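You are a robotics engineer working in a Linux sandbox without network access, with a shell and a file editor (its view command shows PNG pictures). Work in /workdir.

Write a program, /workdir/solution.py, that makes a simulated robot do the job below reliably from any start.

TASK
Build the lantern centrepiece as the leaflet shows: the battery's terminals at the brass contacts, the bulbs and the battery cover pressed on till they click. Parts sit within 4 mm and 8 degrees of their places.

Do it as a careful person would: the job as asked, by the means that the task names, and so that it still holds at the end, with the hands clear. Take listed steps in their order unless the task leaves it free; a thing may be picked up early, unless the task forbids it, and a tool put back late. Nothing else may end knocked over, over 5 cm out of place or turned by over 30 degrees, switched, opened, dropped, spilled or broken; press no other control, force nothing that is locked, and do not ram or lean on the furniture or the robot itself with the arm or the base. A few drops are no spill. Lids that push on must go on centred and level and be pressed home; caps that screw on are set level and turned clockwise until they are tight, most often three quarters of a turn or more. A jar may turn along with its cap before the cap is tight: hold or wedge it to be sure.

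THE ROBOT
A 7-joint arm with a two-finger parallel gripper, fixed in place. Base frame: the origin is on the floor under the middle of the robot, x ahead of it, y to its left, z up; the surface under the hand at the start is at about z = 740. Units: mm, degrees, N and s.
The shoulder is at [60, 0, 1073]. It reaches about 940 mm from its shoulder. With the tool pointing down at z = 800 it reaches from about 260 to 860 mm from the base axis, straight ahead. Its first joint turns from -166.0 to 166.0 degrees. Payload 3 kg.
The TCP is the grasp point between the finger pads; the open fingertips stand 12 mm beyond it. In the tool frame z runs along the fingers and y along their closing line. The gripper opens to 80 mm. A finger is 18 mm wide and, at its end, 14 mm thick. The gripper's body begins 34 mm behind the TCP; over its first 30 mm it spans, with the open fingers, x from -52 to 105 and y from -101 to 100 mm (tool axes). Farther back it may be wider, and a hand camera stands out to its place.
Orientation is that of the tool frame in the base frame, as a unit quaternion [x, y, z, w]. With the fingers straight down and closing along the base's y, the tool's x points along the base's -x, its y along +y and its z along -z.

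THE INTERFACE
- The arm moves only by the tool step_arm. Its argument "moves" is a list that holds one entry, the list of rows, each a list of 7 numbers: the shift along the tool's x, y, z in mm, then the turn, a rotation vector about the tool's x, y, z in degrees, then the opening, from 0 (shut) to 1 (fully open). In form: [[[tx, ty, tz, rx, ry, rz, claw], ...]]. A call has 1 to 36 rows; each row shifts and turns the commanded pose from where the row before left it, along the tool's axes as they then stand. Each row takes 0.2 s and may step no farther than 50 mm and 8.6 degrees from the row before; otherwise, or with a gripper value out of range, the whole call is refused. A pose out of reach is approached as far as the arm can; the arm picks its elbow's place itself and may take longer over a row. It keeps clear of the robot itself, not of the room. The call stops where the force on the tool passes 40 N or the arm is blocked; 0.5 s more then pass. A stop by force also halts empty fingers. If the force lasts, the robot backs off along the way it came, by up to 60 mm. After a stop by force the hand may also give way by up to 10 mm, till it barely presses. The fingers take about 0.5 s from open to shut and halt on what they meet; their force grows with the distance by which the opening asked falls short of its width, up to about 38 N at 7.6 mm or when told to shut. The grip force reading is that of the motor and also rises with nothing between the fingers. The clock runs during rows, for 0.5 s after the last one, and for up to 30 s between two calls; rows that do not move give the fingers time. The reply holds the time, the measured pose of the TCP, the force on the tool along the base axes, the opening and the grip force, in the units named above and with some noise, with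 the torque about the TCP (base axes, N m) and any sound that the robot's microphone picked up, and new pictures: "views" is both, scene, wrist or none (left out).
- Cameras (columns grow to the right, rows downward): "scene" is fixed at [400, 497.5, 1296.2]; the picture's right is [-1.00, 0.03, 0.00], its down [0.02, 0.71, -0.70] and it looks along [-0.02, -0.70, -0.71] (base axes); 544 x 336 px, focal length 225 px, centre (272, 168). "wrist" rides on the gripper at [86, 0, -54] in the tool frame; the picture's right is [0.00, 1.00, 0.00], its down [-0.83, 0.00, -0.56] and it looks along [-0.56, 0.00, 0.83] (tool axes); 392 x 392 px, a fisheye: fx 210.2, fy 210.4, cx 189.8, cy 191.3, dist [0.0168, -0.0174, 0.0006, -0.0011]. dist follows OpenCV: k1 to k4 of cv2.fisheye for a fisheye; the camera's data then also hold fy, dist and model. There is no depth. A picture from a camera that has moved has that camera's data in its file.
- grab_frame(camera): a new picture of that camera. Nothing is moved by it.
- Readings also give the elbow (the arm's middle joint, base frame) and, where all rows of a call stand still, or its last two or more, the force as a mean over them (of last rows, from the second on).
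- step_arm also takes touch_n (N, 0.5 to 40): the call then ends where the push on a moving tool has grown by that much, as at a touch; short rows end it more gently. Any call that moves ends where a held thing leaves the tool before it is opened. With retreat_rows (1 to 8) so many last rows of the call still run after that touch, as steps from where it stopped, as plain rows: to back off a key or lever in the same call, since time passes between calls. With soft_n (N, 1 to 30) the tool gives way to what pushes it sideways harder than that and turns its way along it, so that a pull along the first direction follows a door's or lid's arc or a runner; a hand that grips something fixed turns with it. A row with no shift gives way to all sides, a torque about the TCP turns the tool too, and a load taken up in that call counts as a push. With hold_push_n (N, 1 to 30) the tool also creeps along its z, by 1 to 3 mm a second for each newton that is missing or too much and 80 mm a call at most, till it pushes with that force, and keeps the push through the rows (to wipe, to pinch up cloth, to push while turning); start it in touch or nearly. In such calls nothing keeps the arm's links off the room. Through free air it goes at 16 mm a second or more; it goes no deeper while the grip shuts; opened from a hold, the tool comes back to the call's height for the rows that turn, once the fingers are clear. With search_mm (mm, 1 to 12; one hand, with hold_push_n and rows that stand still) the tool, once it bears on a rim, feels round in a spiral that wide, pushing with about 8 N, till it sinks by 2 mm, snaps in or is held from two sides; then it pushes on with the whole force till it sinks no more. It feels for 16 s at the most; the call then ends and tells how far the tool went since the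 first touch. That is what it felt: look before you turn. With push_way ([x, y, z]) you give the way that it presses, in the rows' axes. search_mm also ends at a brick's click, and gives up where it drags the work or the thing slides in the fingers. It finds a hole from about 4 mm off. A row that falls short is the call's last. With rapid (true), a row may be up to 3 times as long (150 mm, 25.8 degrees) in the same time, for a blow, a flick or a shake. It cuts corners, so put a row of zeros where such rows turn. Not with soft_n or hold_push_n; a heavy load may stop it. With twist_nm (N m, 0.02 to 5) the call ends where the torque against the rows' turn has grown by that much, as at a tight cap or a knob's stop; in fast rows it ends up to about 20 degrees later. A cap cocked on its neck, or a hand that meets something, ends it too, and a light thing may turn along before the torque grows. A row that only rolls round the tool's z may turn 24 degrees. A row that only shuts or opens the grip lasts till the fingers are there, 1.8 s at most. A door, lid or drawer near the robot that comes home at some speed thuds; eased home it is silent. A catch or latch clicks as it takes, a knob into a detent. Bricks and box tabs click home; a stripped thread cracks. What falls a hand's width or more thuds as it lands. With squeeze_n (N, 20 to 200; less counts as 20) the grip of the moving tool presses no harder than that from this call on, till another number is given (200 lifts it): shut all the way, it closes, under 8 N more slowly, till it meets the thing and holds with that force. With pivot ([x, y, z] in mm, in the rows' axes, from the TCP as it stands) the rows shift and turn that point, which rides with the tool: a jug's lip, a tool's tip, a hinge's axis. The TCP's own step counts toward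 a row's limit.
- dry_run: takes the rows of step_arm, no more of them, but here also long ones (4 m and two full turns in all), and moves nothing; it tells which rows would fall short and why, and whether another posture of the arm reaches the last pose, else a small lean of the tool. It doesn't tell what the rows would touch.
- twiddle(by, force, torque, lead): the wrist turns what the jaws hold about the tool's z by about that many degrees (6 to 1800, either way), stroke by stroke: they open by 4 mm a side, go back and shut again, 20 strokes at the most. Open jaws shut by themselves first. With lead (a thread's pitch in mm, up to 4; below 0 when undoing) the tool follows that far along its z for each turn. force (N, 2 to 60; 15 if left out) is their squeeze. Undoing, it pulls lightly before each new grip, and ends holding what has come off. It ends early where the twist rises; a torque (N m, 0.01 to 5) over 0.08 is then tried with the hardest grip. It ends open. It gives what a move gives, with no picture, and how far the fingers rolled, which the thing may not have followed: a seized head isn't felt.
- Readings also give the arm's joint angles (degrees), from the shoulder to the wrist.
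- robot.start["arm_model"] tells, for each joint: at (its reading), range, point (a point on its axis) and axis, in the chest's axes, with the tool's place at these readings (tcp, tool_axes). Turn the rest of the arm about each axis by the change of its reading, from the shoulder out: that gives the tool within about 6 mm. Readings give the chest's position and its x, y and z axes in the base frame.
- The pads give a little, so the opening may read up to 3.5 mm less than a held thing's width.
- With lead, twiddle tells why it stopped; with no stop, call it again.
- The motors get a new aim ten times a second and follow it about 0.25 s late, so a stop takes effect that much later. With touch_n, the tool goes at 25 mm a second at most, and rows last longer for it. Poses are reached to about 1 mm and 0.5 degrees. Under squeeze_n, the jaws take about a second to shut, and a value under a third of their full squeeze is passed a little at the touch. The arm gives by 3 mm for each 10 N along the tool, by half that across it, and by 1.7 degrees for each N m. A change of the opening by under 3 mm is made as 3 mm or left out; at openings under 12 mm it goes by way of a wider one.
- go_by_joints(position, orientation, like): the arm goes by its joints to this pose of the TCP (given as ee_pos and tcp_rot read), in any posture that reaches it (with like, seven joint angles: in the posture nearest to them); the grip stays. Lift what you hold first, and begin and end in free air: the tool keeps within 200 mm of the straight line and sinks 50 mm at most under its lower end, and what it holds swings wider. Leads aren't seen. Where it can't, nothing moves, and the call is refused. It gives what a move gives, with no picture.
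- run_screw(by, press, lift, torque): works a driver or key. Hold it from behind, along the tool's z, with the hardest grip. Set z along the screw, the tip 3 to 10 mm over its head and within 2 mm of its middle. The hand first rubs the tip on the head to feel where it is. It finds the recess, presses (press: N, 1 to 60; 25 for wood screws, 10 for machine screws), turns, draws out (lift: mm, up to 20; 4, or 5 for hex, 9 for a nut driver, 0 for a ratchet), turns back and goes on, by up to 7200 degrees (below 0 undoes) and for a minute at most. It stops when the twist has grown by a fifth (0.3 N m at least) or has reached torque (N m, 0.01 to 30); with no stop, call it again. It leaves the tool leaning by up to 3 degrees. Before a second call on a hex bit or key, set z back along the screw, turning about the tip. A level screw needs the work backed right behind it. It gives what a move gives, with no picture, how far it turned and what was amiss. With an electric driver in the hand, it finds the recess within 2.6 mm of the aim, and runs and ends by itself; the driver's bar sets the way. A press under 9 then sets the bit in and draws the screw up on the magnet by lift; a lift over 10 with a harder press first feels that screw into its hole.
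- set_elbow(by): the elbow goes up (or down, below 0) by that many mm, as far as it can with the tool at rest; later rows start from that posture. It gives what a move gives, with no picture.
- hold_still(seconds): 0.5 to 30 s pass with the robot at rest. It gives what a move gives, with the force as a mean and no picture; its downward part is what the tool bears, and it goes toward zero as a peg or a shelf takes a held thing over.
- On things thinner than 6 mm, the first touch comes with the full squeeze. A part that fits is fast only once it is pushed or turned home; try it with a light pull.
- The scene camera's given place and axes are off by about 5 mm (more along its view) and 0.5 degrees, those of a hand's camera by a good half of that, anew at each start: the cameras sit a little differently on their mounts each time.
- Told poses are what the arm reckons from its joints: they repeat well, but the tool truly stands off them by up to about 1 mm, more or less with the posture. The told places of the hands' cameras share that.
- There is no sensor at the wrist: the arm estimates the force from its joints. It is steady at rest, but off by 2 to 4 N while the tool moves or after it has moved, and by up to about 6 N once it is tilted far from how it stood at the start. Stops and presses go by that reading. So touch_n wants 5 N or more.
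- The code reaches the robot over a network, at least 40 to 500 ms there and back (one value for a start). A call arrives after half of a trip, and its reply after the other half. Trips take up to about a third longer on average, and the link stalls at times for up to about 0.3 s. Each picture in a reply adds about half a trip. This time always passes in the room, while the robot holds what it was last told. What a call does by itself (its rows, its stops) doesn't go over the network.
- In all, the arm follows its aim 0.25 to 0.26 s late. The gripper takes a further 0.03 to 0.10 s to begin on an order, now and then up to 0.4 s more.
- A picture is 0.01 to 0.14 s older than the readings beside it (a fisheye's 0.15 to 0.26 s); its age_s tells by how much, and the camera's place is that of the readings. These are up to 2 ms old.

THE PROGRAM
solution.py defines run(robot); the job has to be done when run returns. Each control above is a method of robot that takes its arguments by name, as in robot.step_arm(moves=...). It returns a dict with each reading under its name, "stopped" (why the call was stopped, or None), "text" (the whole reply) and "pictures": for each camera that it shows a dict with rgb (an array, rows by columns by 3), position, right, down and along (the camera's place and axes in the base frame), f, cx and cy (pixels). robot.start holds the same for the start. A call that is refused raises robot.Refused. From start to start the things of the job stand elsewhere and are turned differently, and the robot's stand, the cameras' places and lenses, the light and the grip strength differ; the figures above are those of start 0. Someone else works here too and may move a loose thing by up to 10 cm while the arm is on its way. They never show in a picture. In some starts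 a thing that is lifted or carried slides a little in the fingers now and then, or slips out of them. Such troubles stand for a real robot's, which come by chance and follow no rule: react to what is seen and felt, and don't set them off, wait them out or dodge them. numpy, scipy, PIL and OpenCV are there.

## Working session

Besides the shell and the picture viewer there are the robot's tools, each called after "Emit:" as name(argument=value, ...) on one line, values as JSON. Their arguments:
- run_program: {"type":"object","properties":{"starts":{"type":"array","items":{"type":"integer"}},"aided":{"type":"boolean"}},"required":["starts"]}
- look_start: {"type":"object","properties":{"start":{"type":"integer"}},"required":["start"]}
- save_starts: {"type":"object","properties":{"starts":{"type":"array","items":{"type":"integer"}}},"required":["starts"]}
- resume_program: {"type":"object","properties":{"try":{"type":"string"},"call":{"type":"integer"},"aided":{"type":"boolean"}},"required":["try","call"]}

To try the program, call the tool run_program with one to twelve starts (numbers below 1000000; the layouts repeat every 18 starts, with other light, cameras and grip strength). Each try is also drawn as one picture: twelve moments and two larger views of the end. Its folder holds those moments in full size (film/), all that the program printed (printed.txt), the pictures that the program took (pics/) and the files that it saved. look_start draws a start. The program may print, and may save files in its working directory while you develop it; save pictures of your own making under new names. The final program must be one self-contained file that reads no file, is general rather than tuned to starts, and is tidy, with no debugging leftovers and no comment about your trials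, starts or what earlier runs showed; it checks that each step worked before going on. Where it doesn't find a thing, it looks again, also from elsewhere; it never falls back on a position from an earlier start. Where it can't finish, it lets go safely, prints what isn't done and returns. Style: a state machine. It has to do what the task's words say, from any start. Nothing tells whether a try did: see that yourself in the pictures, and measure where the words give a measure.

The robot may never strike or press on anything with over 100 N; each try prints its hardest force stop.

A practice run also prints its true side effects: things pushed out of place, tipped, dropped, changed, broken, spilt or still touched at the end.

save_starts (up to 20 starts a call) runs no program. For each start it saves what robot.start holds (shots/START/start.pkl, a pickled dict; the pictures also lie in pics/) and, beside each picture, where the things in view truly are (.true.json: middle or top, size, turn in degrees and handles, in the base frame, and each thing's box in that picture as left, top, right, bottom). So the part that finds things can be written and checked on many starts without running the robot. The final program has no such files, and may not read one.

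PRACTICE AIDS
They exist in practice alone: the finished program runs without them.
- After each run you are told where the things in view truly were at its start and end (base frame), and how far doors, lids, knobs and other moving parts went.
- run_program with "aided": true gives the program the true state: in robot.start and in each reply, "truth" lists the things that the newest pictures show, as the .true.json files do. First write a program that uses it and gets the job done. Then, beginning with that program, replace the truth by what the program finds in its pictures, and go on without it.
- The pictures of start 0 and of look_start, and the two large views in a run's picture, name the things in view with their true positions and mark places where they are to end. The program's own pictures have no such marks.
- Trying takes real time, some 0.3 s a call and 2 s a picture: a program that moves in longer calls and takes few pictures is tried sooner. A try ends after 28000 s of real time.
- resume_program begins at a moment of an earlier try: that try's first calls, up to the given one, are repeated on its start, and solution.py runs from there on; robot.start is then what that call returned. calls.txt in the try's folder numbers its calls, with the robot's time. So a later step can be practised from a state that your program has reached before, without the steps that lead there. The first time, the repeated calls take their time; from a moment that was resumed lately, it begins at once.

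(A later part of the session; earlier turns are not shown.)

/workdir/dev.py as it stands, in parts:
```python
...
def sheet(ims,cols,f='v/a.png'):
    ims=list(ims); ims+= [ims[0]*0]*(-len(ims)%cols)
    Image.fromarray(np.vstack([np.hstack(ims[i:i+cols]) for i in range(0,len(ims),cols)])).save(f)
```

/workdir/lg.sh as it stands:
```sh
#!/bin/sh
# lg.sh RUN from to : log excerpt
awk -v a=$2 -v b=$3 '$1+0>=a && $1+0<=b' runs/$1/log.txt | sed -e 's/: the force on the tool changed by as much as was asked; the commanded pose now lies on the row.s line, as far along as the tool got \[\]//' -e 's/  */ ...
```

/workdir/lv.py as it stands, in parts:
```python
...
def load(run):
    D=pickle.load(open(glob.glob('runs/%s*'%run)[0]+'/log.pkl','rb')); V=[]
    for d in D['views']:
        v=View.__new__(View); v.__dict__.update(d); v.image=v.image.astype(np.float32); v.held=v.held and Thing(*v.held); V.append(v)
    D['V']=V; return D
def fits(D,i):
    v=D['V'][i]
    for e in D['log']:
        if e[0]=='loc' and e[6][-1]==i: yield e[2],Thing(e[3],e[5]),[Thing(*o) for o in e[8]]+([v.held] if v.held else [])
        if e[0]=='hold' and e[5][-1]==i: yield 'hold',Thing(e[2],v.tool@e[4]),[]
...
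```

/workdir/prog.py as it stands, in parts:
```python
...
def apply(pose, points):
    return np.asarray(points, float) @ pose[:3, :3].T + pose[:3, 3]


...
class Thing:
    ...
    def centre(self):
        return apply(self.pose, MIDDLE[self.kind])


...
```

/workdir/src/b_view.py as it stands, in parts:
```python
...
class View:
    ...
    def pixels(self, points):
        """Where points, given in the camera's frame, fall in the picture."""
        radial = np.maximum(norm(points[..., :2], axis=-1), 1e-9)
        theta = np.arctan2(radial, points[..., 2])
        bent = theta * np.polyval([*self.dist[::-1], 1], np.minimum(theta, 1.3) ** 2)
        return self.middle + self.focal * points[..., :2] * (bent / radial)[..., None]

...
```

Emit:
run_program(starts=[64,65,66,67,68,69,70])

```text
start 64: the program ran to its end; ended at 1178 s after 797 calls; force stops 0; side effects: none; picture: runs/014_start64/film.png
truly, at the start (base frame, mm): oak centrepiece foot middle [613.0, 98.0, 754.0], turned -91.0 degrees; short stem middle [699.0, 518.0, 769.0], turned -4.0 degrees; small white lantern middle [741.0, -250.0, 763.0], turned -68.0 degrees; medium stem middle [822.0, 257.0, 781.0], turned -25.0 degrees; small yellow lantern middle [607.0, -178.0, 763.0], turned 69.0 degrees; long stem middle [589.0, 578.0, 794.0], turned -6.0 degrees; small red lantern middle [796.0, -104.0, 763.0], turned -78.0 degrees; medium stem middle [557.0, 383.0, 781.0], turned -7.0 degrees; small yellow lantern middle [842.0, -232.0, 763.0], turned -73.0 degrees; short stem middle [701.0, 466.0, 769.0], turned -34.0 degrees; small white lantern middle [524.0, -284.0, 763.0], turned -69.0 degrees; block battery middle [807.0, -8.0, 748.0], turned 155.0 degrees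; lantern bulb middle [475.0, 230.0, 748.0], turned -142.0 degrees; lantern bulb middle [501.0, 334.0, 748.0], turned -70.0 degrees; lantern bulb middle [550.0, 435.0, 748.0], turned 170.0 degrees; lantern bulb middle [597.0, 317.0, 748.0], turned -1.0 degrees
truly, at the end (base frame, mm): oak centrepiece foot middle [613.0, 98.0, 754.0], turned -91.0 degrees; short stem middle [640.0, -42.0, 777.0], turned -16.0 degrees; small white lantern middle [640.0, -42.0, 821.0], turned -13.0 degrees; medium stem middle [642.0, 28.0, 789.0], turned -57.0 degrees; small yellow lantern middle [645.0, 168.0, 846.0], turned 113.0 degrees; long stem middle [644.0, 97.0, 802.0], turned -42.0 degrees; small red lantern middle [645.0, 99.0, 871.0], turned -37.0 degrees; medium stem middle [646.0, 167.0, 789.0], turned -28.0 degrees; small yellow lantern middle [643.0, 28.0, 846.0], turned -14.0 degrees; short stem middle [647.0, 237.0, 777.0], turned -49.0 degrees; small white lantern middle [647.0, 236.0, 821.0], turned -12.0 degrees; battery cover middle [591.0, 99.0, 776.0], turned -92.0 degrees; stem holder middle [770.0, 410.0, 750.0], turned -90.0 degrees
128 the battery is not where it was seen
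495 the bulb has slid in the fingers
562 pressing the bulb home
694 bulb put aside
882 bulb put aside
1177 The centrepiece is built.

start 65: the program ran to its end; ended at 1273 s after 817 calls; force stops 0; side effects: none; picture: runs/014_start65/film.png
truly, at the start (base frame, mm): oak centrepiece foot middle [517.0, 85.0, 754.0], turned -95.0 degrees; short stem middle [520.0, 457.0, 769.0], turned -120.0 degrees; small white lantern middle [706.0, -314.0, 763.0], turned 63.0 degrees; medium stem middle [665.0, 533.0, 781.0], turned -33.0 degrees; small yellow lantern middle [572.0, -144.0, 763.0], turned 47.0 degrees; long stem middle [459.0, 526.0, 794.0], turned -16.0 degrees; small red lantern middle [722.0, -184.0, 763.0], turned -117.0 degrees; medium stem middle [791.0, 292.0, 781.0], turned -59.0 degrees; small yellow lantern middle [829.0, -178.0, 763.0], turned 132.0 degrees; short stem middle [741.0, 564.0, 769.0], turned 78.0 degrees; small white lantern middle [571.0, -251.0, 763.0], turned 101.0 degrees; block battery middle [697.0, 87.0, 748.0], turned -21.0 degrees; lantern bulb middle [563.0, 309.0, 748.0], turned -175.0 degrees; lantern bulb middle [492.0, 306.0, 748.0], turned 2.0 degrees; lantern bulb middle [577.0, 470.0, 748.0], turned -28.0 degrees; lantern bulb middle [613.0, 336.0, 748.0], turned -25.0 degrees
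truly, at the end (base frame, mm): oak centrepiece foot middle [517.0, 85.0, 754.0], turned -95.0 degrees; short stem middle [560.0, 222.0, 777.0], turned 175.0 degrees; small white lantern middle [535.0, -57.0, 821.0], turned 120.0 degrees; medium stem middle [553.0, 152.0, 789.0], turned -61.0 degrees; small yellow lantern middle [554.0, 152.0, 846.0], turned 130.0 degrees; long stem middle [547.0, 83.0, 802.0], turned -65.0 degrees; small red lantern middle [548.0, 83.0, 871.0], turned -77.0 degrees; medium stem middle [541.0, 13.0, 789.0], turned -85.0 degrees; small yellow lantern middle [542.0, 13.0, 846.0], turned 171.0 degrees; short stem middle [535.0, -57.0, 777.0], turned 106.0 degrees; small white lantern middle [560.0, 222.0, 821.0], turned 158.0 degrees; battery cover middle [494.0, 87.0, 776.0], turned -95.0 degrees; stem holder middle [720.0, 360.0, 750.0], turned -90.0 degrees
183 the cover is not where it was seen
350 medium stem put aside
620 pressing the bulb home
720 pressing the bulb home
850 bulb put aside
961 bulb put aside
1272 The centrepiece is built.

start 66: the program ran to its end; ended at 905 s after 761 calls; force stops 0; side effects: none; picture: runs/014_start66/film.png
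truly, at the start (base frame, mm): oak centrepiece foot middle [591.0, 67.0, 754.0], turned -88.0 degrees; short stem middle [777.0, 275.0, 769.0], turned 175.0 degrees; small white lantern middle [674.0, -401.0, 763.0], turned -130.0 degrees; medium stem middle [579.0, 540.0, 781.0], turned -29.0 degrees; small yellow lantern middle [384.0, -90.0, 763.0], turned -17.0 degrees; long stem middle [850.0, 370.0, 794.0], turned -90.0 degrees; small red lantern middle [572.0, -220.0, 763.0], turned 98.0 degrees; medium stem middle [587.0, 293.0, 781.0], turned 15.0 degrees; small yellow lantern middle [744.0, -243.0, 763.0], turned -151.0 degrees; short stem middle [374.0, 342.0, 769.0], turned 52.0 degrees; small white lantern middle [453.0, -335.0, 763.0], turned 87.0 degrees; block battery middle [711.0, -51.0, 748.0], turned -169.0 degrees; lantern bulb middle [498.0, 131.0, 748.0], turned -71.0 degrees; lantern bulb middle [642.0, 350.0, 748.0], turned 77.0 degrees; lantern bulb middle [542.0, 416.0, 748.0], turned -179.0 degrees; lantern bulb middle [537.0, 298.0, 748.0], turned 132.0 degrees
truly, at the end (base frame, mm): oak centrepiece foot middle [591.0, 66.0, 754.0], turned -88.0 degrees; short stem middle [627.0, -72.0, 777.0], turned -172.0 degrees; small white lantern middle [627.0, -71.0, 821.0], turned -69.0 degrees; medium stem middle [624.0, -2.0, 789.0], turned -78.0 degrees; small yellow lantern middle [625.0, -2.0, 846.0], turned 24.0 degrees; long stem middle [622.0, 68.0, 802.0], turned 77.0 degrees; small red lantern middle [622.0, 68.0, 871.0], turned 149.0 degrees; medium stem middle [619.0, 138.0, 789.0], turned -1.0 degrees; small yellow lantern middle [619.0, 138.0, 846.0], turned -104.0 degrees; short stem middle [617.0, 208.0, 777.0], turned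 41.0 degrees; small white lantern middle [617.0, 209.0, 821.0], turned 163.0 degrees; battery cover middle [569.0, 66.0, 776.0], turned -88.0 degrees; stem holder middle [720.0, 360.0, 750.0], turned -90.0 degrees; leaflet middle [911.0, 92.0, 873.0], turned -89.0 degrees
593 bulb put aside
599 the bulb is not where it was seen
905 The centrepiece is built.

start 67: the program ran to its end; ended at 1011 s after 777 calls; force stops 0; side effects: none; picture: runs/014_start67/film.png
truly, at the start (base frame, mm): oak centrepiece foot middle [480.0, 195.0, 754.0], turned 105.0 degrees; short stem middle [651.0, 508.0, 769.0], turned -179.0 degrees; small white lantern middle [697.0, -171.0, 763.0], turned 172.0 degrees; medium stem middle [643.0, 101.0, 781.0], turned -13.0 degrees; small yellow lantern middle [573.0, -60.0, 763.0], turned -63.0 degrees; long stem middle [576.0, 433.0, 794.0], turned 40.0 degrees; small red lantern middle [728.0, -15.0, 763.0], turned 26.0 degrees; medium stem middle [703.0, 338.0, 781.0], turned 53.0 degrees; small yellow lantern middle [864.0, -110.0, 763.0], turned 20.0 degrees; short stem middle [707.0, 601.0, 769.0], turned 128.0 degrees; small white lantern middle [576.0, -140.0, 763.0], turned -173.0 degrees; block battery middle [757.0, 63.0, 748.0], turned -126.0 degrees; lantern bulb middle [699.0, 448.0, 748.0], turned -14.0 degrees; lantern bulb middle [515.0, 493.0, 748.0], turned 6.0 degrees; lantern bulb middle [623.0, 607.0, 748.0], turned -99.0 degrees; lantern bulb middle [668.0, 395.0, 748.0], turned 55.0 degrees
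truly, at the end (base frame, mm): oak centrepiece foot middle [480.0, 195.0, 754.0], turned 105.0 degrees; short stem middle [487.0, 52.0, 777.0], turned 135.0 degrees; small white lantern middle [488.0, 52.0, 821.0], turned -128.0 degrees; medium stem middle [469.0, 119.0, 789.0], turned -6.0 degrees; small yellow lantern middle [470.0, 119.0, 846.0], turned 15.0 degrees; long stem middle [450.0, 187.0, 802.0], turned 46.0 degrees; small red lantern middle [451.0, 187.0, 871.0], turned 73.0 degrees; medium stem middle [432.0, 255.0, 789.0], turned 76.0 degrees; small yellow lantern middle [432.0, 255.0, 846.0], turned 125.0 degrees; small white lantern middle [414.0, 322.0, 821.0], turned -144.0 degrees; battery cover middle [502.0, 201.0, 776.0], turned 105.0 degrees
268 long stem put aside
479 pressing the bulb home
565 pressing the bulb home
682 bulb put aside
768 pressing the bulb home
1010 The centrepiece is built.

start 68: the program ran to its end; ended at 1117 s after 942 calls; force stops 0; side effects: none; picture: runs/014_start68/film.png
truly, at the start (base frame, mm): oak centrepiece foot middle [401.0, -226.0, 754.0], turned 14.0 degrees; short stem middle [770.0, -131.0, 769.0], turned -132.0 degrees; small white lantern middle [436.0, -614.0, 763.0], turned -136.0 degrees; medium stem middle [727.0, -312.0, 781.0], turned 63.0 degrees; small yellow lantern middle [241.0, -439.0, 763.0], turned -102.0 degrees; long stem middle [503.0, 17.0, 794.0], turned 106.0 degrees; small red lantern middle [371.0, -539.0, 763.0], turned -143.0 degrees; medium stem middle [731.0, -165.0, 781.0], turned 128.0 degrees; small yellow lantern middle [328.0, -639.0, 763.0], turned 31.0 degrees; short stem middle [833.0, -338.0, 769.0], turned 121.0 degrees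; small white lantern middle [124.0, -488.0, 763.0], turned -29.0 degrees; block battery middle [457.0, -525.0, 748.0], turned 175.0 degrees; lantern bulb middle [654.0, -137.0, 748.0], turned -108.0 degrees; lantern bulb middle [620.0, -75.0, 748.0], turned -165.0 degrees; lantern bulb middle [856.0, -56.0, 748.0], turned 11.0 degrees; lantern bulb middle [678.0, -85.0, 748.0], turned 120.0 degrees
truly, at the end (base frame, mm): oak centrepiece foot middle [401.0, -226.0, 754.0], turned 14.0 degrees; short stem middle [258.0, -231.0, 777.0], turned 152.0 degrees; small white lantern middle [530.0, -162.0, 821.0], turned -121.0 degrees; medium stem middle [461.0, -179.0, 789.0], turned 76.0 degrees; small yellow lantern middle [326.0, -214.0, 846.0], turned -73.0 degrees; long stem middle [394.0, -196.0, 802.0], turned 62.0 degrees; small red lantern middle [394.0, -197.0, 871.0], turned -113.0 degrees; medium stem middle [326.0, -213.0, 789.0], turned -84.0 degrees; small yellow lantern middle [460.0, -179.0, 846.0], turned 74.0 degrees; short stem middle [529.0, -162.0, 777.0], turned -48.0 degrees; small white lantern middle [257.0, -231.0, 821.0], turned -164.0 degrees; battery cover middle [407.0, -248.0, 776.0], turned -166.0 degrees
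522 pressing the bulb home
677 bulb put aside
749 the bulb does not go in
767 bulb put aside
834 the bulb does not go in
853 bulb put aside
1116 The centrepiece is built.

start 69: the program ran to its end; ended at 1086 s after 703 calls; force stops 0; side effects: none; picture: runs/014_start69/film.png
truly, at the start (base frame, mm): oak centrepiece foot middle [495.0, 81.0, 754.0], turned -172.0 degrees; short stem middle [692.0, 421.0, 769.0], turned -7.0 degrees; small white lantern middle [780.0, -293.0, 763.0], turned 144.0 degrees; medium stem middle [437.0, 344.0, 781.0], turned -2.0 degrees; small yellow lantern middle [505.0, -157.0, 763.0], turned -1.0 degrees; long stem middle [852.0, 418.0, 794.0], turned 100.0 degrees; small red lantern middle [720.0, -3.0, 763.0], turned -174.0 degrees; medium stem middle [841.0, 234.0, 781.0], turned -179.0 degrees; small yellow lantern middle [828.0, -159.0, 763.0], turned 27.0 degrees; short stem middle [506.0, 236.0, 769.0], turned -164.0 degrees; small white lantern middle [627.0, -154.0, 763.0], turned 71.0 degrees; block battery middle [825.0, 33.0, 748.0], turned -13.0 degrees; lantern bulb middle [558.0, 305.0, 748.0], turned -152.0 degrees; lantern bulb middle [460.0, 294.0, 748.0], turned -134.0 degrees; lantern bulb middle [614.0, 573.0, 748.0], turned 20.0 degrees; lantern bulb middle [597.0, 401.0, 748.0], turned 174.0 degrees
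truly, at the end (base frame, mm): oak centrepiece foot middle [495.0, 81.0, 754.0], turned -172.0 degrees; short stem middle [637.0, 70.0, 777.0], turned -34.0 degrees; small white lantern middle [360.0, 32.0, 821.0], turned -32.0 degrees; medium stem middle [568.0, 61.0, 789.0], turned -39.0 degrees; small yellow lantern middle [569.0, 61.0, 846.0], turned 21.0 degrees; long stem middle [499.0, 51.0, 802.0], turned -131.0 degrees; small red lantern middle [500.0, 50.0, 871.0], turned -138.0 degrees; medium stem middle [429.0, 42.0, 789.0], turned -38.0 degrees; small yellow lantern middle [429.0, 42.0, 846.0], turned 155.0 degrees; small white lantern middle [638.0, 70.0, 821.0], turned 97.0 degrees; lantern bulb middle [360.0, 33.0, 813.0], turned -85.0 degrees; battery cover middle [492.0, 104.0, 776.0], turned 7.0 degrees
535 pressing the bulb home
780 bulb put aside
1084 The centrepiece is built.

start 70: the program ran to its end; ended at 1315 s after 814 calls; force stops 0; side effects: none; picture: runs/014_start70/film.png
truly, at the start (base frame, mm): oak centrepiece foot middle [501.0, 199.0, 754.0], turned -74.0 degrees; short stem middle [708.0, 345.0, 769.0], turned -167.0 degrees; small white lantern middle [787.0, -204.0, 763.0], turned -79.0 degrees; medium stem middle [477.0, 509.0, 781.0], turned 43.0 degrees; small yellow lantern middle [403.0, -48.0, 763.0], turned 90.0 degrees; long stem middle [646.0, 414.0, 794.0], turned -66.0 degrees; small red lantern middle [661.0, -6.0, 763.0], turned -69.0 degrees; medium stem middle [821.0, 416.0, 781.0], turned -150.0 degrees; small yellow lantern middle [813.0, -55.0, 763.0], turned -41.0 degrees; short stem middle [682.0, 616.0, 769.0], turned 162.0 degrees; small white lantern middle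 [533.0, -117.0, 763.0], turned -5.0 degrees; block battery middle [736.0, 81.0, 748.0], turned -98.0 degrees; lantern bulb middle [643.0, 337.0, 748.0], turned 38.0 degrees; lantern bulb middle [511.0, 436.0, 748.0], turned 21.0 degrees; lantern bulb middle [607.0, 569.0, 748.0], turned 75.0 degrees; lantern bulb middle [625.0, 487.0, 748.0], turned -33.0 degrees
truly, at the end (base frame, mm): oak centrepiece foot middle [502.0, 199.0, 754.0], turned -74.0 degrees; small white lantern middle [570.0, 72.0, 821.0], turned -14.0 degrees; medium stem middle [511.0, 275.0, 789.0], turned 24.0 degrees; small yellow lantern middle [551.0, 139.0, 846.0], turned 151.0 degrees; long stem middle [531.0, 207.0, 802.0], turned -85.0 degrees; small red lantern middle [532.0, 207.0, 871.0], turned 7.0 degrees; medium stem middle [550.0, 140.0, 789.0], turned 12.0 degrees; small yellow lantern middle [512.0, 275.0, 846.0], turned 7.0 degrees; short stem middle [569.0, 73.0, 777.0], turned -69.0 degrees; small white lantern middle [492.0, 342.0, 821.0], turned 56.0 degrees; battery cover middle [480.0, 193.0, 776.0], turned -74.0 degrees
147 grasp: the battery is no longer between the fingers
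186 carry: the battery is no longer between the fingers
284 the cover has slid in the fingers
724 pressing the bulb home
866 bulb put aside
984 bulb put aside
1314 The centrepiece is built.
```

```bash
cd /workdir && ls runs | tail -8 && ./lg.sh 014_start70 110 260 190 | grep -v 'standing_proud\|follow_foot'
```

```text
013_start53
014_start64
014_start65
014_start66
014_start67
014_start68
014_start69
014_start70
 132.4 loc found_again battery [19] [0.02 -0.61 0.09 0 0 1.09] sup [0.84]
 136.3 loc approach battery [19, 20] [-0.04 0.11 0.20 0 0 -0.22] sup [0.82 0.80]
 136.3 GRASP call 50 battery
 147.3 ! stopped in row 4: the held thing left the tool; the commanded pose is now the measured one [] [735.4 82.5 871.2] F [-0.6 0.5 0.0] gap 0.0
 147.3 >> grasp: the battery is no longer between the fingers
 147.3 RECOVER call 56 battery
 150.6 SEARCH call 58 battery
 162.1 map foot[501 199 753] leaflet[958 213 876] yellow lantern[814 -54 763] holder[769 512 749] yellow lantern[404 -48 763] white lantern[788 -203 763] red lantern[661 -5 763] white lanter
 162.1 CHOOSE call 64 battery
 162.1 plan battery [744 62 748] cost 0 tilt 0 
 162.1 APPROACH call 64 battery
 168.5 loc found_again battery [24] [0.41 0.06 0.03 0 0 -0.44] sup [0.60]
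 168.5 loc found_again battery [24] [-5.41 0.10 -0.10 0 0 -0.49] sup [0.60]
 168.5 loc found_again battery [24] [6.18 0 0.18 0 0 -0.46] sup [0.59]
 168.5 loc found_again battery [24] [0.45 -5.83 -0.03 0 0 -0.46] sup [0.59]
 168.5 loc found_again battery [24] [0.35 5.94 0.09 0 0 -0.44] sup [0.60]
 172.4 loc approach battery [24, 25] [0.05 0.11 0.04 0 0 0.11] sup [0.60 0.55]
 172.4 GRASP call 69 battery
 184.6 hold battery [26] [-0.41 -0.02 -0.87 0.01 -0.03 -0.03] sup 0.63 gap 25.3
 184.6 CARRY call 76 battery
 186.9 ! the held thing left the tool; the commanded pose is now the measured one ['heard: thud'] [714.0 94.6 871.0] F [0.2 4.1 2.4] gap 0.0
 186.9 >> carry: the battery is no longer between the fingers
 186.9 RECOVER call 77 battery
 190.3 SEARCH call 79 battery
 201.8 map foot[501 199 753] leaflet[958 213 876] yellow lantern[814 -54 763] holder[769 512 749] yellow lantern[404 -48 763] white lantern[788 -203 763] red lantern[661 -5 763] white lanter
 201.8 CHOOSE call 85 battery
 201.8 plan battery [725 83 748] cost 3 tilt -0 
 201.8 APPROACH call 85 battery
 209.0 loc found_again battery [30] [0.39 -0.17 0.05 0 0 -0.42] sup [0.58]
 209.0 loc found_again battery [30] [-4.07 0.64 0.03 0 0 -0.78] sup [0.44]
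 209.0 loc found_again battery [30] [4.15 -1.38 0.08 0 0 -0.50] sup [0.32]
 209.0 loc found_again battery [30] [0.34 -5.94 -0.01 0 0 0.13] sup [0.58]
 209.0 loc found_again battery [30] [0.43 5.61 0.10 0 0 -0.96] sup [0.58]
 209.0 loc found_again battery [30] [-4.07 0.64 0.03 0 0 -0.78] sup [0.44]
 209.0 loc found_again battery [30] [4.15 -1.38 0.08 0 0 -0.50] sup [0.32]
 213.1 loc approach battery [30, 31] [0.13 0.16 0.08 0 0 0.33] sup [0.58 0.46]
 213.1 GRASP call 90 battery
 225.3 hold battery [32] [0.14 0.02 -0.26 0 0.11 0.01] sup 0.52 gap 25.3
 225.3 CARRY call 97 battery
 232.6 hold battery [33] [0.11 0 -0.36 -0.01 0.07 0.01] sup 0.54 gap 25.3
 232.6 INSERT call 100 battery
 236.6 hold battery [34] [-0.12 -0.02 -0.22 0 0.04 0] sup 0.30 gap 25.3
 246.4 CHECK call 108 battery
 249.8 >> battery fitted
 249.8 CHOOSE call 110 battery
 249.8 plan cover [740 211 751] cost 3 tilt 0 
 249.8 APPROACH call 110 cover
 259.4 loc found_again cover [36] [0.69 -0.23 0.04 0 0 0.03] sup [0.79]
 259.4 loc found_again bulb [36] [-0.42 3.63 0.24 0 0 0.39] sup [0.46]
 259.4 loc found_again bulb [36] [3.05 1.97 0.12 0 0 0.39] sup [0.47]
```

View /workdir/runs/014_start70/film.png

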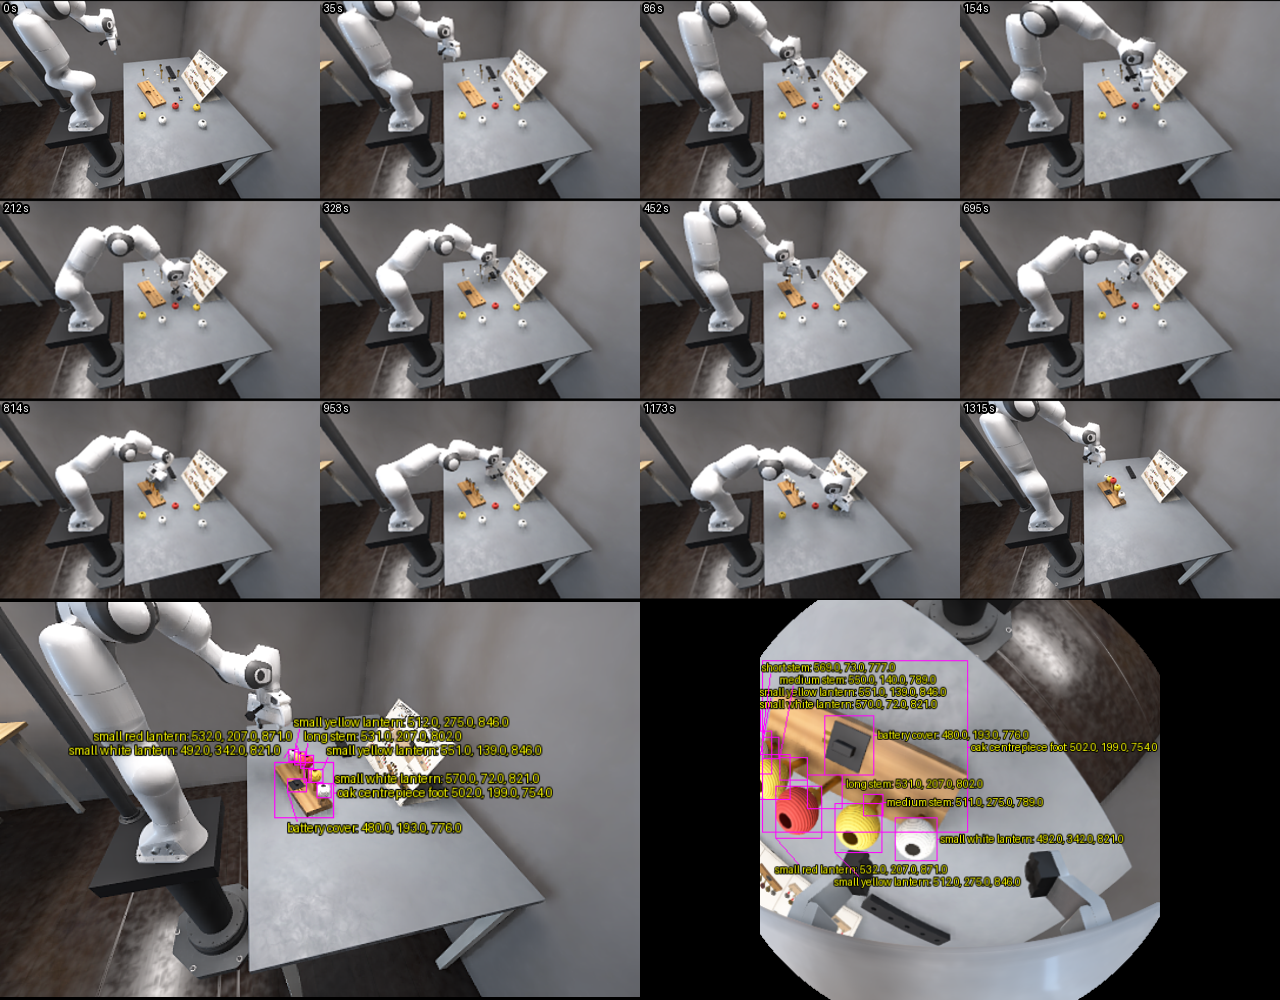

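```bash
cd /workdir && export OMP_NUM_THREADS=1 OPENBLAS_NUM_THREADS=1 && cat > t27.py <<'E'
from lv import *
D=load('014_start70'); ims=[]
for i in (20,25,31,32,34,35):
    v=D['V'][i]; t=[t for who,t,o in fits(D,i) if t.kind=='battery'][0]
    c=v.pixels(apply(inv(v.camera),t.centre[None]))[0].astype(int); r=75
    im=cv2.copyMakeBorder(v.image.astype(np.uint8),r,r,r,r,cv2.BORDER_CONSTANT)[c[1]:c[1]+2*r,c[0]:c[0]+2*r]
    im=cv2.resize(im,(420,420),interpolation=cv2.INTER_CUBIC); cv2.putText(im,str(i),(4,16),0,.55,(255,255,0),2); ims.append(im)
sheet(ims,3)
E
python3 t27.py
```

```text
(no output)
```

View /workdir/v/a.png

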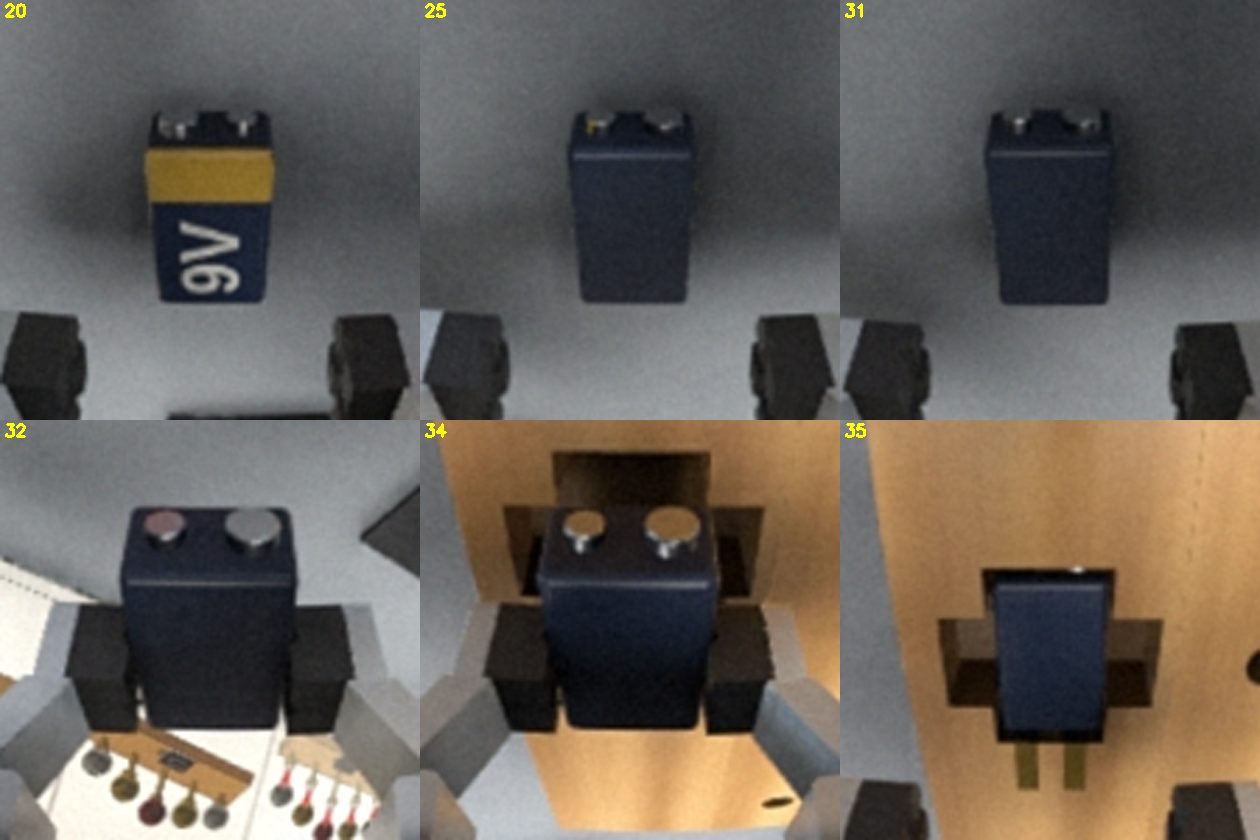

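```bash
cd /workdir && grep -h ' sag ' runs/014_*/log.txt; ./lg.sh 014_start68 470 530 150 | grep -v 'standing_proud\|follow_foot\|found_again'
```

```text
 495.3    sag bulb 69 [1.6 -0.0 5.8 0.0 0.0 -0.0] sup 0.61
 284.1    sag cover 39 [-0.4 -0.1 5.3 0.0 -0.0 -0.0] sup 0.72
 481.1 loc approach bulb [83, 84] [0.02 -0.04 0.03 0 0 0.38] sup [0.88 0.82]
 481.1 GRASP call 307 bulb
 490.4 hold bulb [85] [-0.51 -0.01 -0.81 0 0 0] sup 0.71 gap 15.6
 490.4 CARRY call 314 bulb
 498.3 hold bulb [86] [-0.46 -0.03 -0.69 0 0 -0.01] sup 0.68 gap 15.6
 498.3 INSERT call 320 bulb
 498.3 loc target short stem [86] [0.11 0.16 -0.04 -0.06 0.07 0] sup [0.59]
 501.2 hold bulb [87] [-0.48 -0.03 -0.75 0 -0.01 -0.01] sup 0.68 gap 15.6
 501.2 loc target short stem [86, 87] [0.03 0.25 -0.04 -0.11 0.05 0] sup [0.59 0.50]
 506.6 ! stopped in row 9 [535.2 -160.9 810.0] F [-1.3 -2.2 1.1] gap 15.6
 520.0 CHECK call 339 bulb
 522.2 PRESS call 341 bulb
 522.2 >> pressing the bulb home
```

```bash
cd /workdir && cat la.py; ./lg.sh 014_start68 640 900 150 | grep -v 'standing_proud\|follow_foot\|found_again'
```

```text
from dev import *
D=pickle.load(open(glob.glob('runs/%s*'%sys.argv[1])[0]+'/log.pkl','rb'))
for e in D['log']:
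    if e[0]=='arm' and float(sys.argv[2])<=e[1]<=float(sys.argv[3]): print('%.1f'%e[1],e[2][:3,3].round(1),'tilt %.1f yaw %.1f'%(angle(e[2][:3,2],-UP)*np.sign(e[2][2,0]),heading(e[2][:3,1])-90),'F',e[3],'gap',e[4],'STOP' if e[6] else '', e[5].round(0) if len(sys.argv)>4 else '')
 640.1 >> bulb fitted
 640.1 CHOOSE call 435 bulb
 640.1 plan bulb [854 -56 745] cost 28 tilt -17 aside
 640.1 APPROACH call 435 bulb
 652.4 loc approach bulb [102, 103] [0.15 -0.03 0.23 0 0 -0.25] sup [0.92 0.87]
 652.4 GRASP call 443 bulb
 661.8 hold bulb [104] [-0.60 -0.02 -0.91 0 0.03 0] sup 0.58 gap 15.3
 661.8 PUT_ASIDE call 450 bulb
 668.1 hold bulb [105] [-0.53 -0.01 -0.79 0 0.03 0] sup 0.58 gap 15.3
 673.5 ! stopped in row 16 [516.1 13.0 754.2] F [-1.7 0.1 2.3] gap 15.3
 677.2 >> bulb put aside
 677.2 CHOOSE call 458 bulb
 677.2 plan bulb [515 16 745] cost 4 tilt 40 
 677.2 APPROACH call 458 bulb
 686.8 loc approach bulb [106, 107] [0.47 0.55 -0.02 0 0 0.15] sup [0.63 0.61]
 686.8 GRASP call 465 bulb
 696.4 hold bulb [108] [-0.53 0.02 -0.91 0 -0.09 -0.01] sup 0.55 gap 15.0
 696.4 CARRY call 472 bulb
 704.1 hold bulb [109] [-0.43 -0.03 -0.48 0 -0.03 0] sup 0.73 gap 15.0
 704.1 INSERT call 477 bulb
 704.1 loc target long stem [109] [1.27 1.06 0.03 -0.23 0.35 0] sup [0.58]
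 706.6 hold bulb [110] [-0.43 -0.08 -0.49 0.01 -0.03 0.01] sup 0.81 gap 15.0
 706.6 loc target long stem [109, 110] [1.36 1.22 1.51 -0.20 0.19 0] sup [0.55 0.48]
 710.8 ! stopped in row 4 [402.5 -205.6 870.9] F [-4.2 -0.4 0.6] gap 15.0
 714.3 ! stopped in row 3 [403.7 -206.2 870.8] F [-2.0 -1.1 0.1] gap 15.0
 718.1 ! stopped in row 3 [401.9 -204.7 870.8] F [-2.5 -0.3 -0.3] gap 15.0
 722.0 ! stopped in row 4 [402.1 -206.4 870.8] F [-1.9 -0.8 2.1] gap 15.0
 725.9 ! stopped in row 4 [403.7 -204.5 870.9] F [-0.8 -1.5 3.6] gap 15.0
 729.9 ! stopped in row 4 [404.5 -207.5 870.7] F [-0.8 -0.7 1.7] gap 15.0
 733.6 ! stopped in row 3 [400.6 -202.7 871.1] F [-3.0 -0.5 2.3] gap 15.0
 737.5 ! stopped in row 4 [403.1 -207.8 870.6] F [-3.3 -0.4 2.0] gap 15.0
 741.4 ! stopped in row 3 [400.5 -205.5 870.6] F [-3.5 -1.2 0.8] gap 15.0
 745.2 ! stopped in row 3 [405.4 -206.0 870.7] F [-1.4 0.0 1.5] gap 15.0
 749.2 ! stopped in row 4 [402.5 -202.7 870.8] F [-1.0 -2.2 1.8] gap 15.0
 749.2 >> the bulb does not go in
 750.4 PUT_ASIDE call 524 bulb
 758.2 hold bulb [111] [-0.41 -0.11 -0.69 0.02 -0.06 0.01] sup 0.57 gap 15.0
 764.0 ! stopped in row 18 [516.3 15.9 755.4] F [-2.0 -1.0 0.1] gap 15.0
 767.7 >> bulb put aside
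 767.7 CHOOSE call 532 bulb
 767.7 plan bulb [515 16 745] cost 3 tilt 40 
 767.7 APPROACH call 532 bulb
 773.5 loc approach bulb [112, 113] [0.68 0.10 -0.05 0 0 -0.22] sup [0.64 0.71]
 773.5 GRASP call 537 bulb
 782.6 hold bulb [114] [-0.42 -0.04 -0.83 0 -0.04 0.01] sup 0.56 gap 15.3
 782.6 CARRY call 544 bulb
 790.1 hold bulb [115] [-0.45 -0.08 -0.71 0 -0.03 0.02] sup 0.71 gap 15.3
 790.1 INSERT call 548 bulb
 790.1 loc target long stem [115] [0.87 0.45 0.11 -0.18 0.10 0] sup [0.54]
 792.7 hold bulb [116] [-0.42 -0.07 -0.69 0 -0.03 0.02] sup 0.74 gap 15.3
 792.7 loc target long stem [115, 116] [0.91 0.38 1.23 -0.10 0.04 0] sup [0.52 0.49]
 796.6 ! stopped in row 3 [396.7 -208.1 870.0] F [-2.5 0.1 0.1] gap 15.3
 800.2 ! stopped in row 4 [397.4 -209.6 869.9] F [-4.1 -0.9 0.5] gap 15.3
 804.0 ! stopped in row 3 [397.0 -206.7 869.9] F [-3.2 0.1 2.0] gap 15.3
 807.8 ! stopped in row 4 [395.2 -208.7 869.4] F [-3.3 0.9 2.3] gap 15.3
 811.7 ! stopped in row 4 [398.5 -207.5 869.2] F [-2.3 1.0 1.9] gap 15.3
 815.8 ! stopped in row 4 [397.6 -211.2 869.5] F [-3.0 -0.1 2.8] gap 15.3
 819.6 ! stopped in row 4 [396.0 -205.3 869.3] F [-3.7 -0.3 1.8] gap 15.3
 823.4 ! stopped in row 3 [395.8 -209.5 869.4] F [-2.3 -1.1 2.7] gap 15.3
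 827.2 ! stopped in row 3 [395.4 -207.0 869.4] F [-2.6 -1.7 0.6] gap 15.3
 831.0 ! stopped in row 3 [398.4 -209.4 869.4] F [-3.3 -0.1 0.2] gap 15.3
 834.9 ! stopped in row 4 [397.9 -206.1 869.4] F [-2.9 -0.5 0.7] gap 15.3
 834.9 >> the bulb does not go in
 836.1 PUT_ASIDE call 595 bulb
 844.1 hold bulb [117] [-0.68 0.03 -0.94 0 -0.08 0] sup 0.54 gap 15.3
 849.7 ! stopped in row 18 [515.8 15.7 755.0] F [-1.3 -1.0 0.1] gap 15.3
 853.4 >> bulb put aside
 853.4 CHOOSE call 604 bulb
 853.4 plan bulb [515 16 745] cost 3 tilt 40 
 853.4 APPROACH call 604 bulb
 859.4 loc approach bulb [118, 119] [1.00 -0.19 -0.05 0 0 -0.39] sup [0.55 0.77]
 859.4 GRASP call 609 bulb
 868.5 hold bulb [120] [-0.49 -0.03 -0.87 0 -0.05 0] sup 0.64 gap 15.3
 868.5 CARRY call 616 bulb
 875.9 hold bulb [121] [-0.49 0.08 -0.63 0 -0.02 -0.02] sup 0.71 gap 15.3
 875.9 INSERT call 620 bulb
 875.9 loc target long stem [121] [-0.39 0.23 0.03 -0.07 0 0] sup [0.56]
 878.5 hold bulb [122] [-0.52 0.06 -0.62 0 -0.02 -0.01] sup 0.66 gap 15.3
 878.5 loc target long stem [121, 122] [-0.51 0.16 0.65 -0.13 0.01 0] sup [0.53 0.52]
 882.4 ! stopped in row 3 [390.6 -208.9 870.4] F [-1.4 -0.4 2.9] gap 15.3
 885.9 ! stopped in row 3 [390.2 -209.3 870.3] F [-2.1 1.3 2.3] gap 15.3
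 889.6 ! stopped in row 3 [391.1 -207.4 870.4] F [-2.2 0.0 1.6] gap 15.3
 893.1 ! stopped in row 3 [389.3 -207.6 870.2] F [-2.7 0.1 1.0] gap 15.3
 896.9 ! stopped in row 3 [391.7 -208.7 870.2] F [-2.8 -0.2 1.6] gap 15.3
```

```bash
cd /workdir && export OMP_NUM_THREADS=1 OPENBLAS_NUM_THREADS=1 && ./lg.sh 014_start68 895 935 150 | grep -v 'follow_foot\|found_again'; python3 la.py 014_start68 700 715 j; python3 la.py 014_start68 893 915 j; python3 lv.py 014_start68 107:bulb 108:bulb 109 110 116 122
```

```text
 896.9 ! stopped in row 3 [391.7 -208.7 870.2] F [-2.8 -0.2 1.6] gap 15.3
 900.7 ! stopped in row 3 [390.0 -210.9 869.9] F [-3.0 -0.3 0.3] gap 15.3
 905.5 ! stopped in row 9 [391.6 -205.1 863.6] F [-2.4 -1.8 2.9] gap 15.3
 909.5 ! None ['heard: snap'] [391.2 -206.6 862.3] F [-3.3 -2.0 16.4] gap 15.3
 913.0 CHECK call 657 bulb
 915.2 loc standing_proud bulb [123] [-0.26 0.17 1.76 0 0 0] sup [0.68]
 915.2 loc standing_proud bulb [123] [-0.25 0.22 -1.88 0 0 0] sup [0.69]
 915.2 loc standing_proud bulb [123] [-0.20 0.14 0.99 0 0 0] sup [0.19]
 915.2 >> bulb fitted
 915.2 CHOOSE call 659 bulb
 915.2 plan white lantern [124 -488 761] cost 18 tilt -12 
 915.2 APPROACH call 659 white lantern
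 926.3 loc approach white lantern [124, 125] [-0.13 -0.15 0.13 0 0 -0.22] sup [0.86 0.59]
 926.3 GRASP call 665 white lantern
 934.8 hold white lantern [126] [-0.07 -0.03 -0.02 0 0.01 0] sup 0.51 gap 51.3
 934.8 CARRY call 671 white lantern
700.0 [ 454.9 -171.8  913.1] tilt 37.6 yaw -243.0 F [ 1.1 -2.3  0.4] gap 15.0  [ -11.    9.   -2.  133.  -30.   68. -113.]
702.2 [ 400.5 -206.2  925.7] tilt -52.9 yaw -226.3 F [-1.1 -1.2 -0.6] gap 15.0  [ -34.   19.   -2.  118.    9.   96. -173.]
703.0 [ 400.5 -205.9  912.9] tilt -52.9 yaw -225.9 F [-2.  -1.  -0.8] gap 15.0  [ -34.   21.   -2.  118.    9.   94. -174.]
704.1 [ 400.5 -205.9  913. ] tilt -52.8 yaw -225.9 F [-2.  -0.9 -0.6] gap 15.0  [ -34.   21.   -2.  118.    9.   94. -174.]
705.5 [ 402.3 -205.3  879.9] tilt -52.8 yaw -225.9 F [-1.4 -0.5  0.5] gap 15.0  [ -34.   24.   -2.  118.    9.   90. -174.]
706.6 [ 402.3 -205.3  880.2] tilt -52.8 yaw -225.7 F [-2.  -0.5  0.9] gap 15.0  [ -34.   24.   -2.  118.    9.   90. -174.]
707.8 [ 402.3 -205.3  874.8] tilt -52.9 yaw -226.3 F [-3.  -0.3 -0.4] gap 15.0  [ -34.   25.   -2.  118.    9.   90. -173.]
708.6 [ 402.  -204.7  871.8] tilt -53.4 yaw -226.4 F [-3.3 -0.5  0.1] gap 15.0  [ -34.   26.   -2.  118.    9.   90. -174.]
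709.4 [ 402.2 -205.3  870.9] tilt -52.9 yaw -225.8 F [-3.3 -0.9 -0.3] gap 15.0  [ -34.   25.   -1.  118.    9.   89. -174.]
710.8 [ 402.5 -205.6  870.9] tilt -52.8 yaw -225.7 F [-4.2 -0.4  0.6] gap 15.0 STOP [ -34.   26.   -1.  118.    9.   89. -174.]
711.5 [ 402.9 -205.5  874.7] tilt -52.8 yaw -226.4 F [-2.7  0.  -0.3] gap 15.0  [ -34.   25.   -1.  118.    9.   90. -174.]
712.3 [ 403.4 -206.1  872.3] tilt -52.8 yaw -226.3 F [-2.3 -1.   0.6] gap 15.0  [ -34.   25.   -1.  117.    9.   90. -174.]
713.1 [ 403.6 -206.1  871.2] tilt -53.3 yaw -225.9 F [-2.2 -1.7 -0.1] gap 15.0  [ -34.   26.   -1.  117.    9.   90. -174.]
714.3 [ 403.7 -206.2  870.8] tilt -53.3 yaw -225.9 F [-2.  -1.1  0.1] gap 15.0 STOP [ -34.   26.   -1.  117.    9.   90. -174.]
893.1 [ 389.3 -207.6  870.2] tilt -52.8 yaw 74.3 F [-2.7  0.1  1. ] gap 15.3 STOP [ -51.   14.    1.  139.   44.   71. -156.]
894.1 [ 391.1 -208.2  873.7] tilt -52.8 yaw 73.8 F [-1.9 -0.1 -0.4] gap 15.3  [ -51.   13.    1.  139.   44.   71. -155.]
894.9 [ 391.9 -208.8  870.6] tilt -53.2 yaw 73.8 F [-2.4  0.   0.5] gap 15.3  [ -51.   14.    1.  138.   44.   71. -155.]
895.6 [ 391.9 -208.9  870.8] tilt -52.8 yaw 73.8 F [-2.5 -0.4  0.4] gap 15.3  [ -51.   14.    1.  138.   45.   71. -156.]
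896.9 [ 391.7 -208.7  870.2] tilt -52.8 yaw 73.8 F [-2.8 -0.2  1.6] gap 15.3 STOP [ -51.   14.    1.  138.   45.   71. -156.]
897.9 [ 389.5 -210.5  873. ] tilt -52.8 yaw 73.8 F [-2.6 -0.6  0. ] gap 15.3  [ -51.   13.    1.  138.   44.   71. -155.]
898.7 [ 389.3 -212.   872. ] tilt -52.9 yaw 74.2 F [-2.6 -0.5 -0.2] gap 15.3  [ -51.   14.    1.  138.   44.   71. -156.]
899.4 [ 389.9 -210.5  870.2] tilt -52.9 yaw 73.8 F [-3.1  0.   2.4] gap 15.3  [ -51.   14.    1.  138.   44.   71. -156.]
900.7 [ 390.  -210.9  869.9] tilt -52.8 yaw 73.8 F [-3.  -0.3  0.3] gap 15.3 STOP [ -51.   14.    1.  138.   44.   71. -156.]
901.7 [ 390.8 -204.8  873.4] tilt -52.8 yaw 73.8 F [-2.8 -0.3  0.2] gap 15.3  [ -51.   13.    1.  139.   45.   71. -155.]
902.5 [ 391.4 -206.1  871.3] tilt -52.8 yaw 74.3 F [-2.4  0.6  1. ] gap 15.3  [ -51.   13.    1.  139.   44.   71. -156.]
903.2 [ 391.5 -204.5  870.3] tilt -52.8 yaw 73.8 F [-2.9  0.   0.5] gap 15.3  [ -51.   13.    1.  139.   45.   70. -156.]
905.5 [ 391.6 -205.1  863.6] tilt -52.8 yaw 73.8 F [-2.4 -1.8  2.9] gap 15.3 STOP [ -50.   14.    1.  139.   45.   70. -156.]
906.5 [ 391.2 -205.1  863.4] tilt -52.8 yaw 73.8 F [-2.7 -2.4  3.9] gap 15.3  [ -51.   14.    1.  139.   45.   70. -156.]
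907.5 [ 391.  -205.5  863. ] tilt -52.9 yaw 73.8 F [-2.4 -2.5 10.2] gap 15.3  [ -51.   15.    1.  139.   45.   70. -156.]
908.5 [ 391.7 -205.5  862.8] tilt -53.0 yaw 73.6 F [-2.4 -2.5 12.8] gap 15.3  [ -51.   15.    1.  139.   45.   70. -156.]
909.5 [ 391.2 -206.6  862.3] tilt -52.8 yaw 73.8 F [-3.3 -2.  16.4] gap 15.3  [ -51.   15.    1.  139.   45.   70. -156.]
910.4 [ 391.3 -204.6  862.4] tilt -52.7 yaw 73.7 F [-2.2 -2.4  1.6] gap 15.0  [ -50.   14.    1.  139.   45.   69. -156.]
911.6 [ 391.4 -204.3  862.2] tilt -52.8 yaw 73.7 F [-1.5 -1.2  0.4] gap 34.0  [ -50.   15.    1.  139.   45.   70. -156.]
913.0 [ 391.1 -204.   902.1] tilt -52.7 yaw 73.8 F [-2.3 -0.5  0. ] gap 34.0  [ -50.    9.    1.  140.   44.   73. -152.]
914.1 [ 391.3 -203.9  901.9] tilt -52.8 yaw 73.7 F [-2.4 -0.4  0.1] gap 34.0  [ -50.    9.    1.  140.   44.   73. -153.]
```

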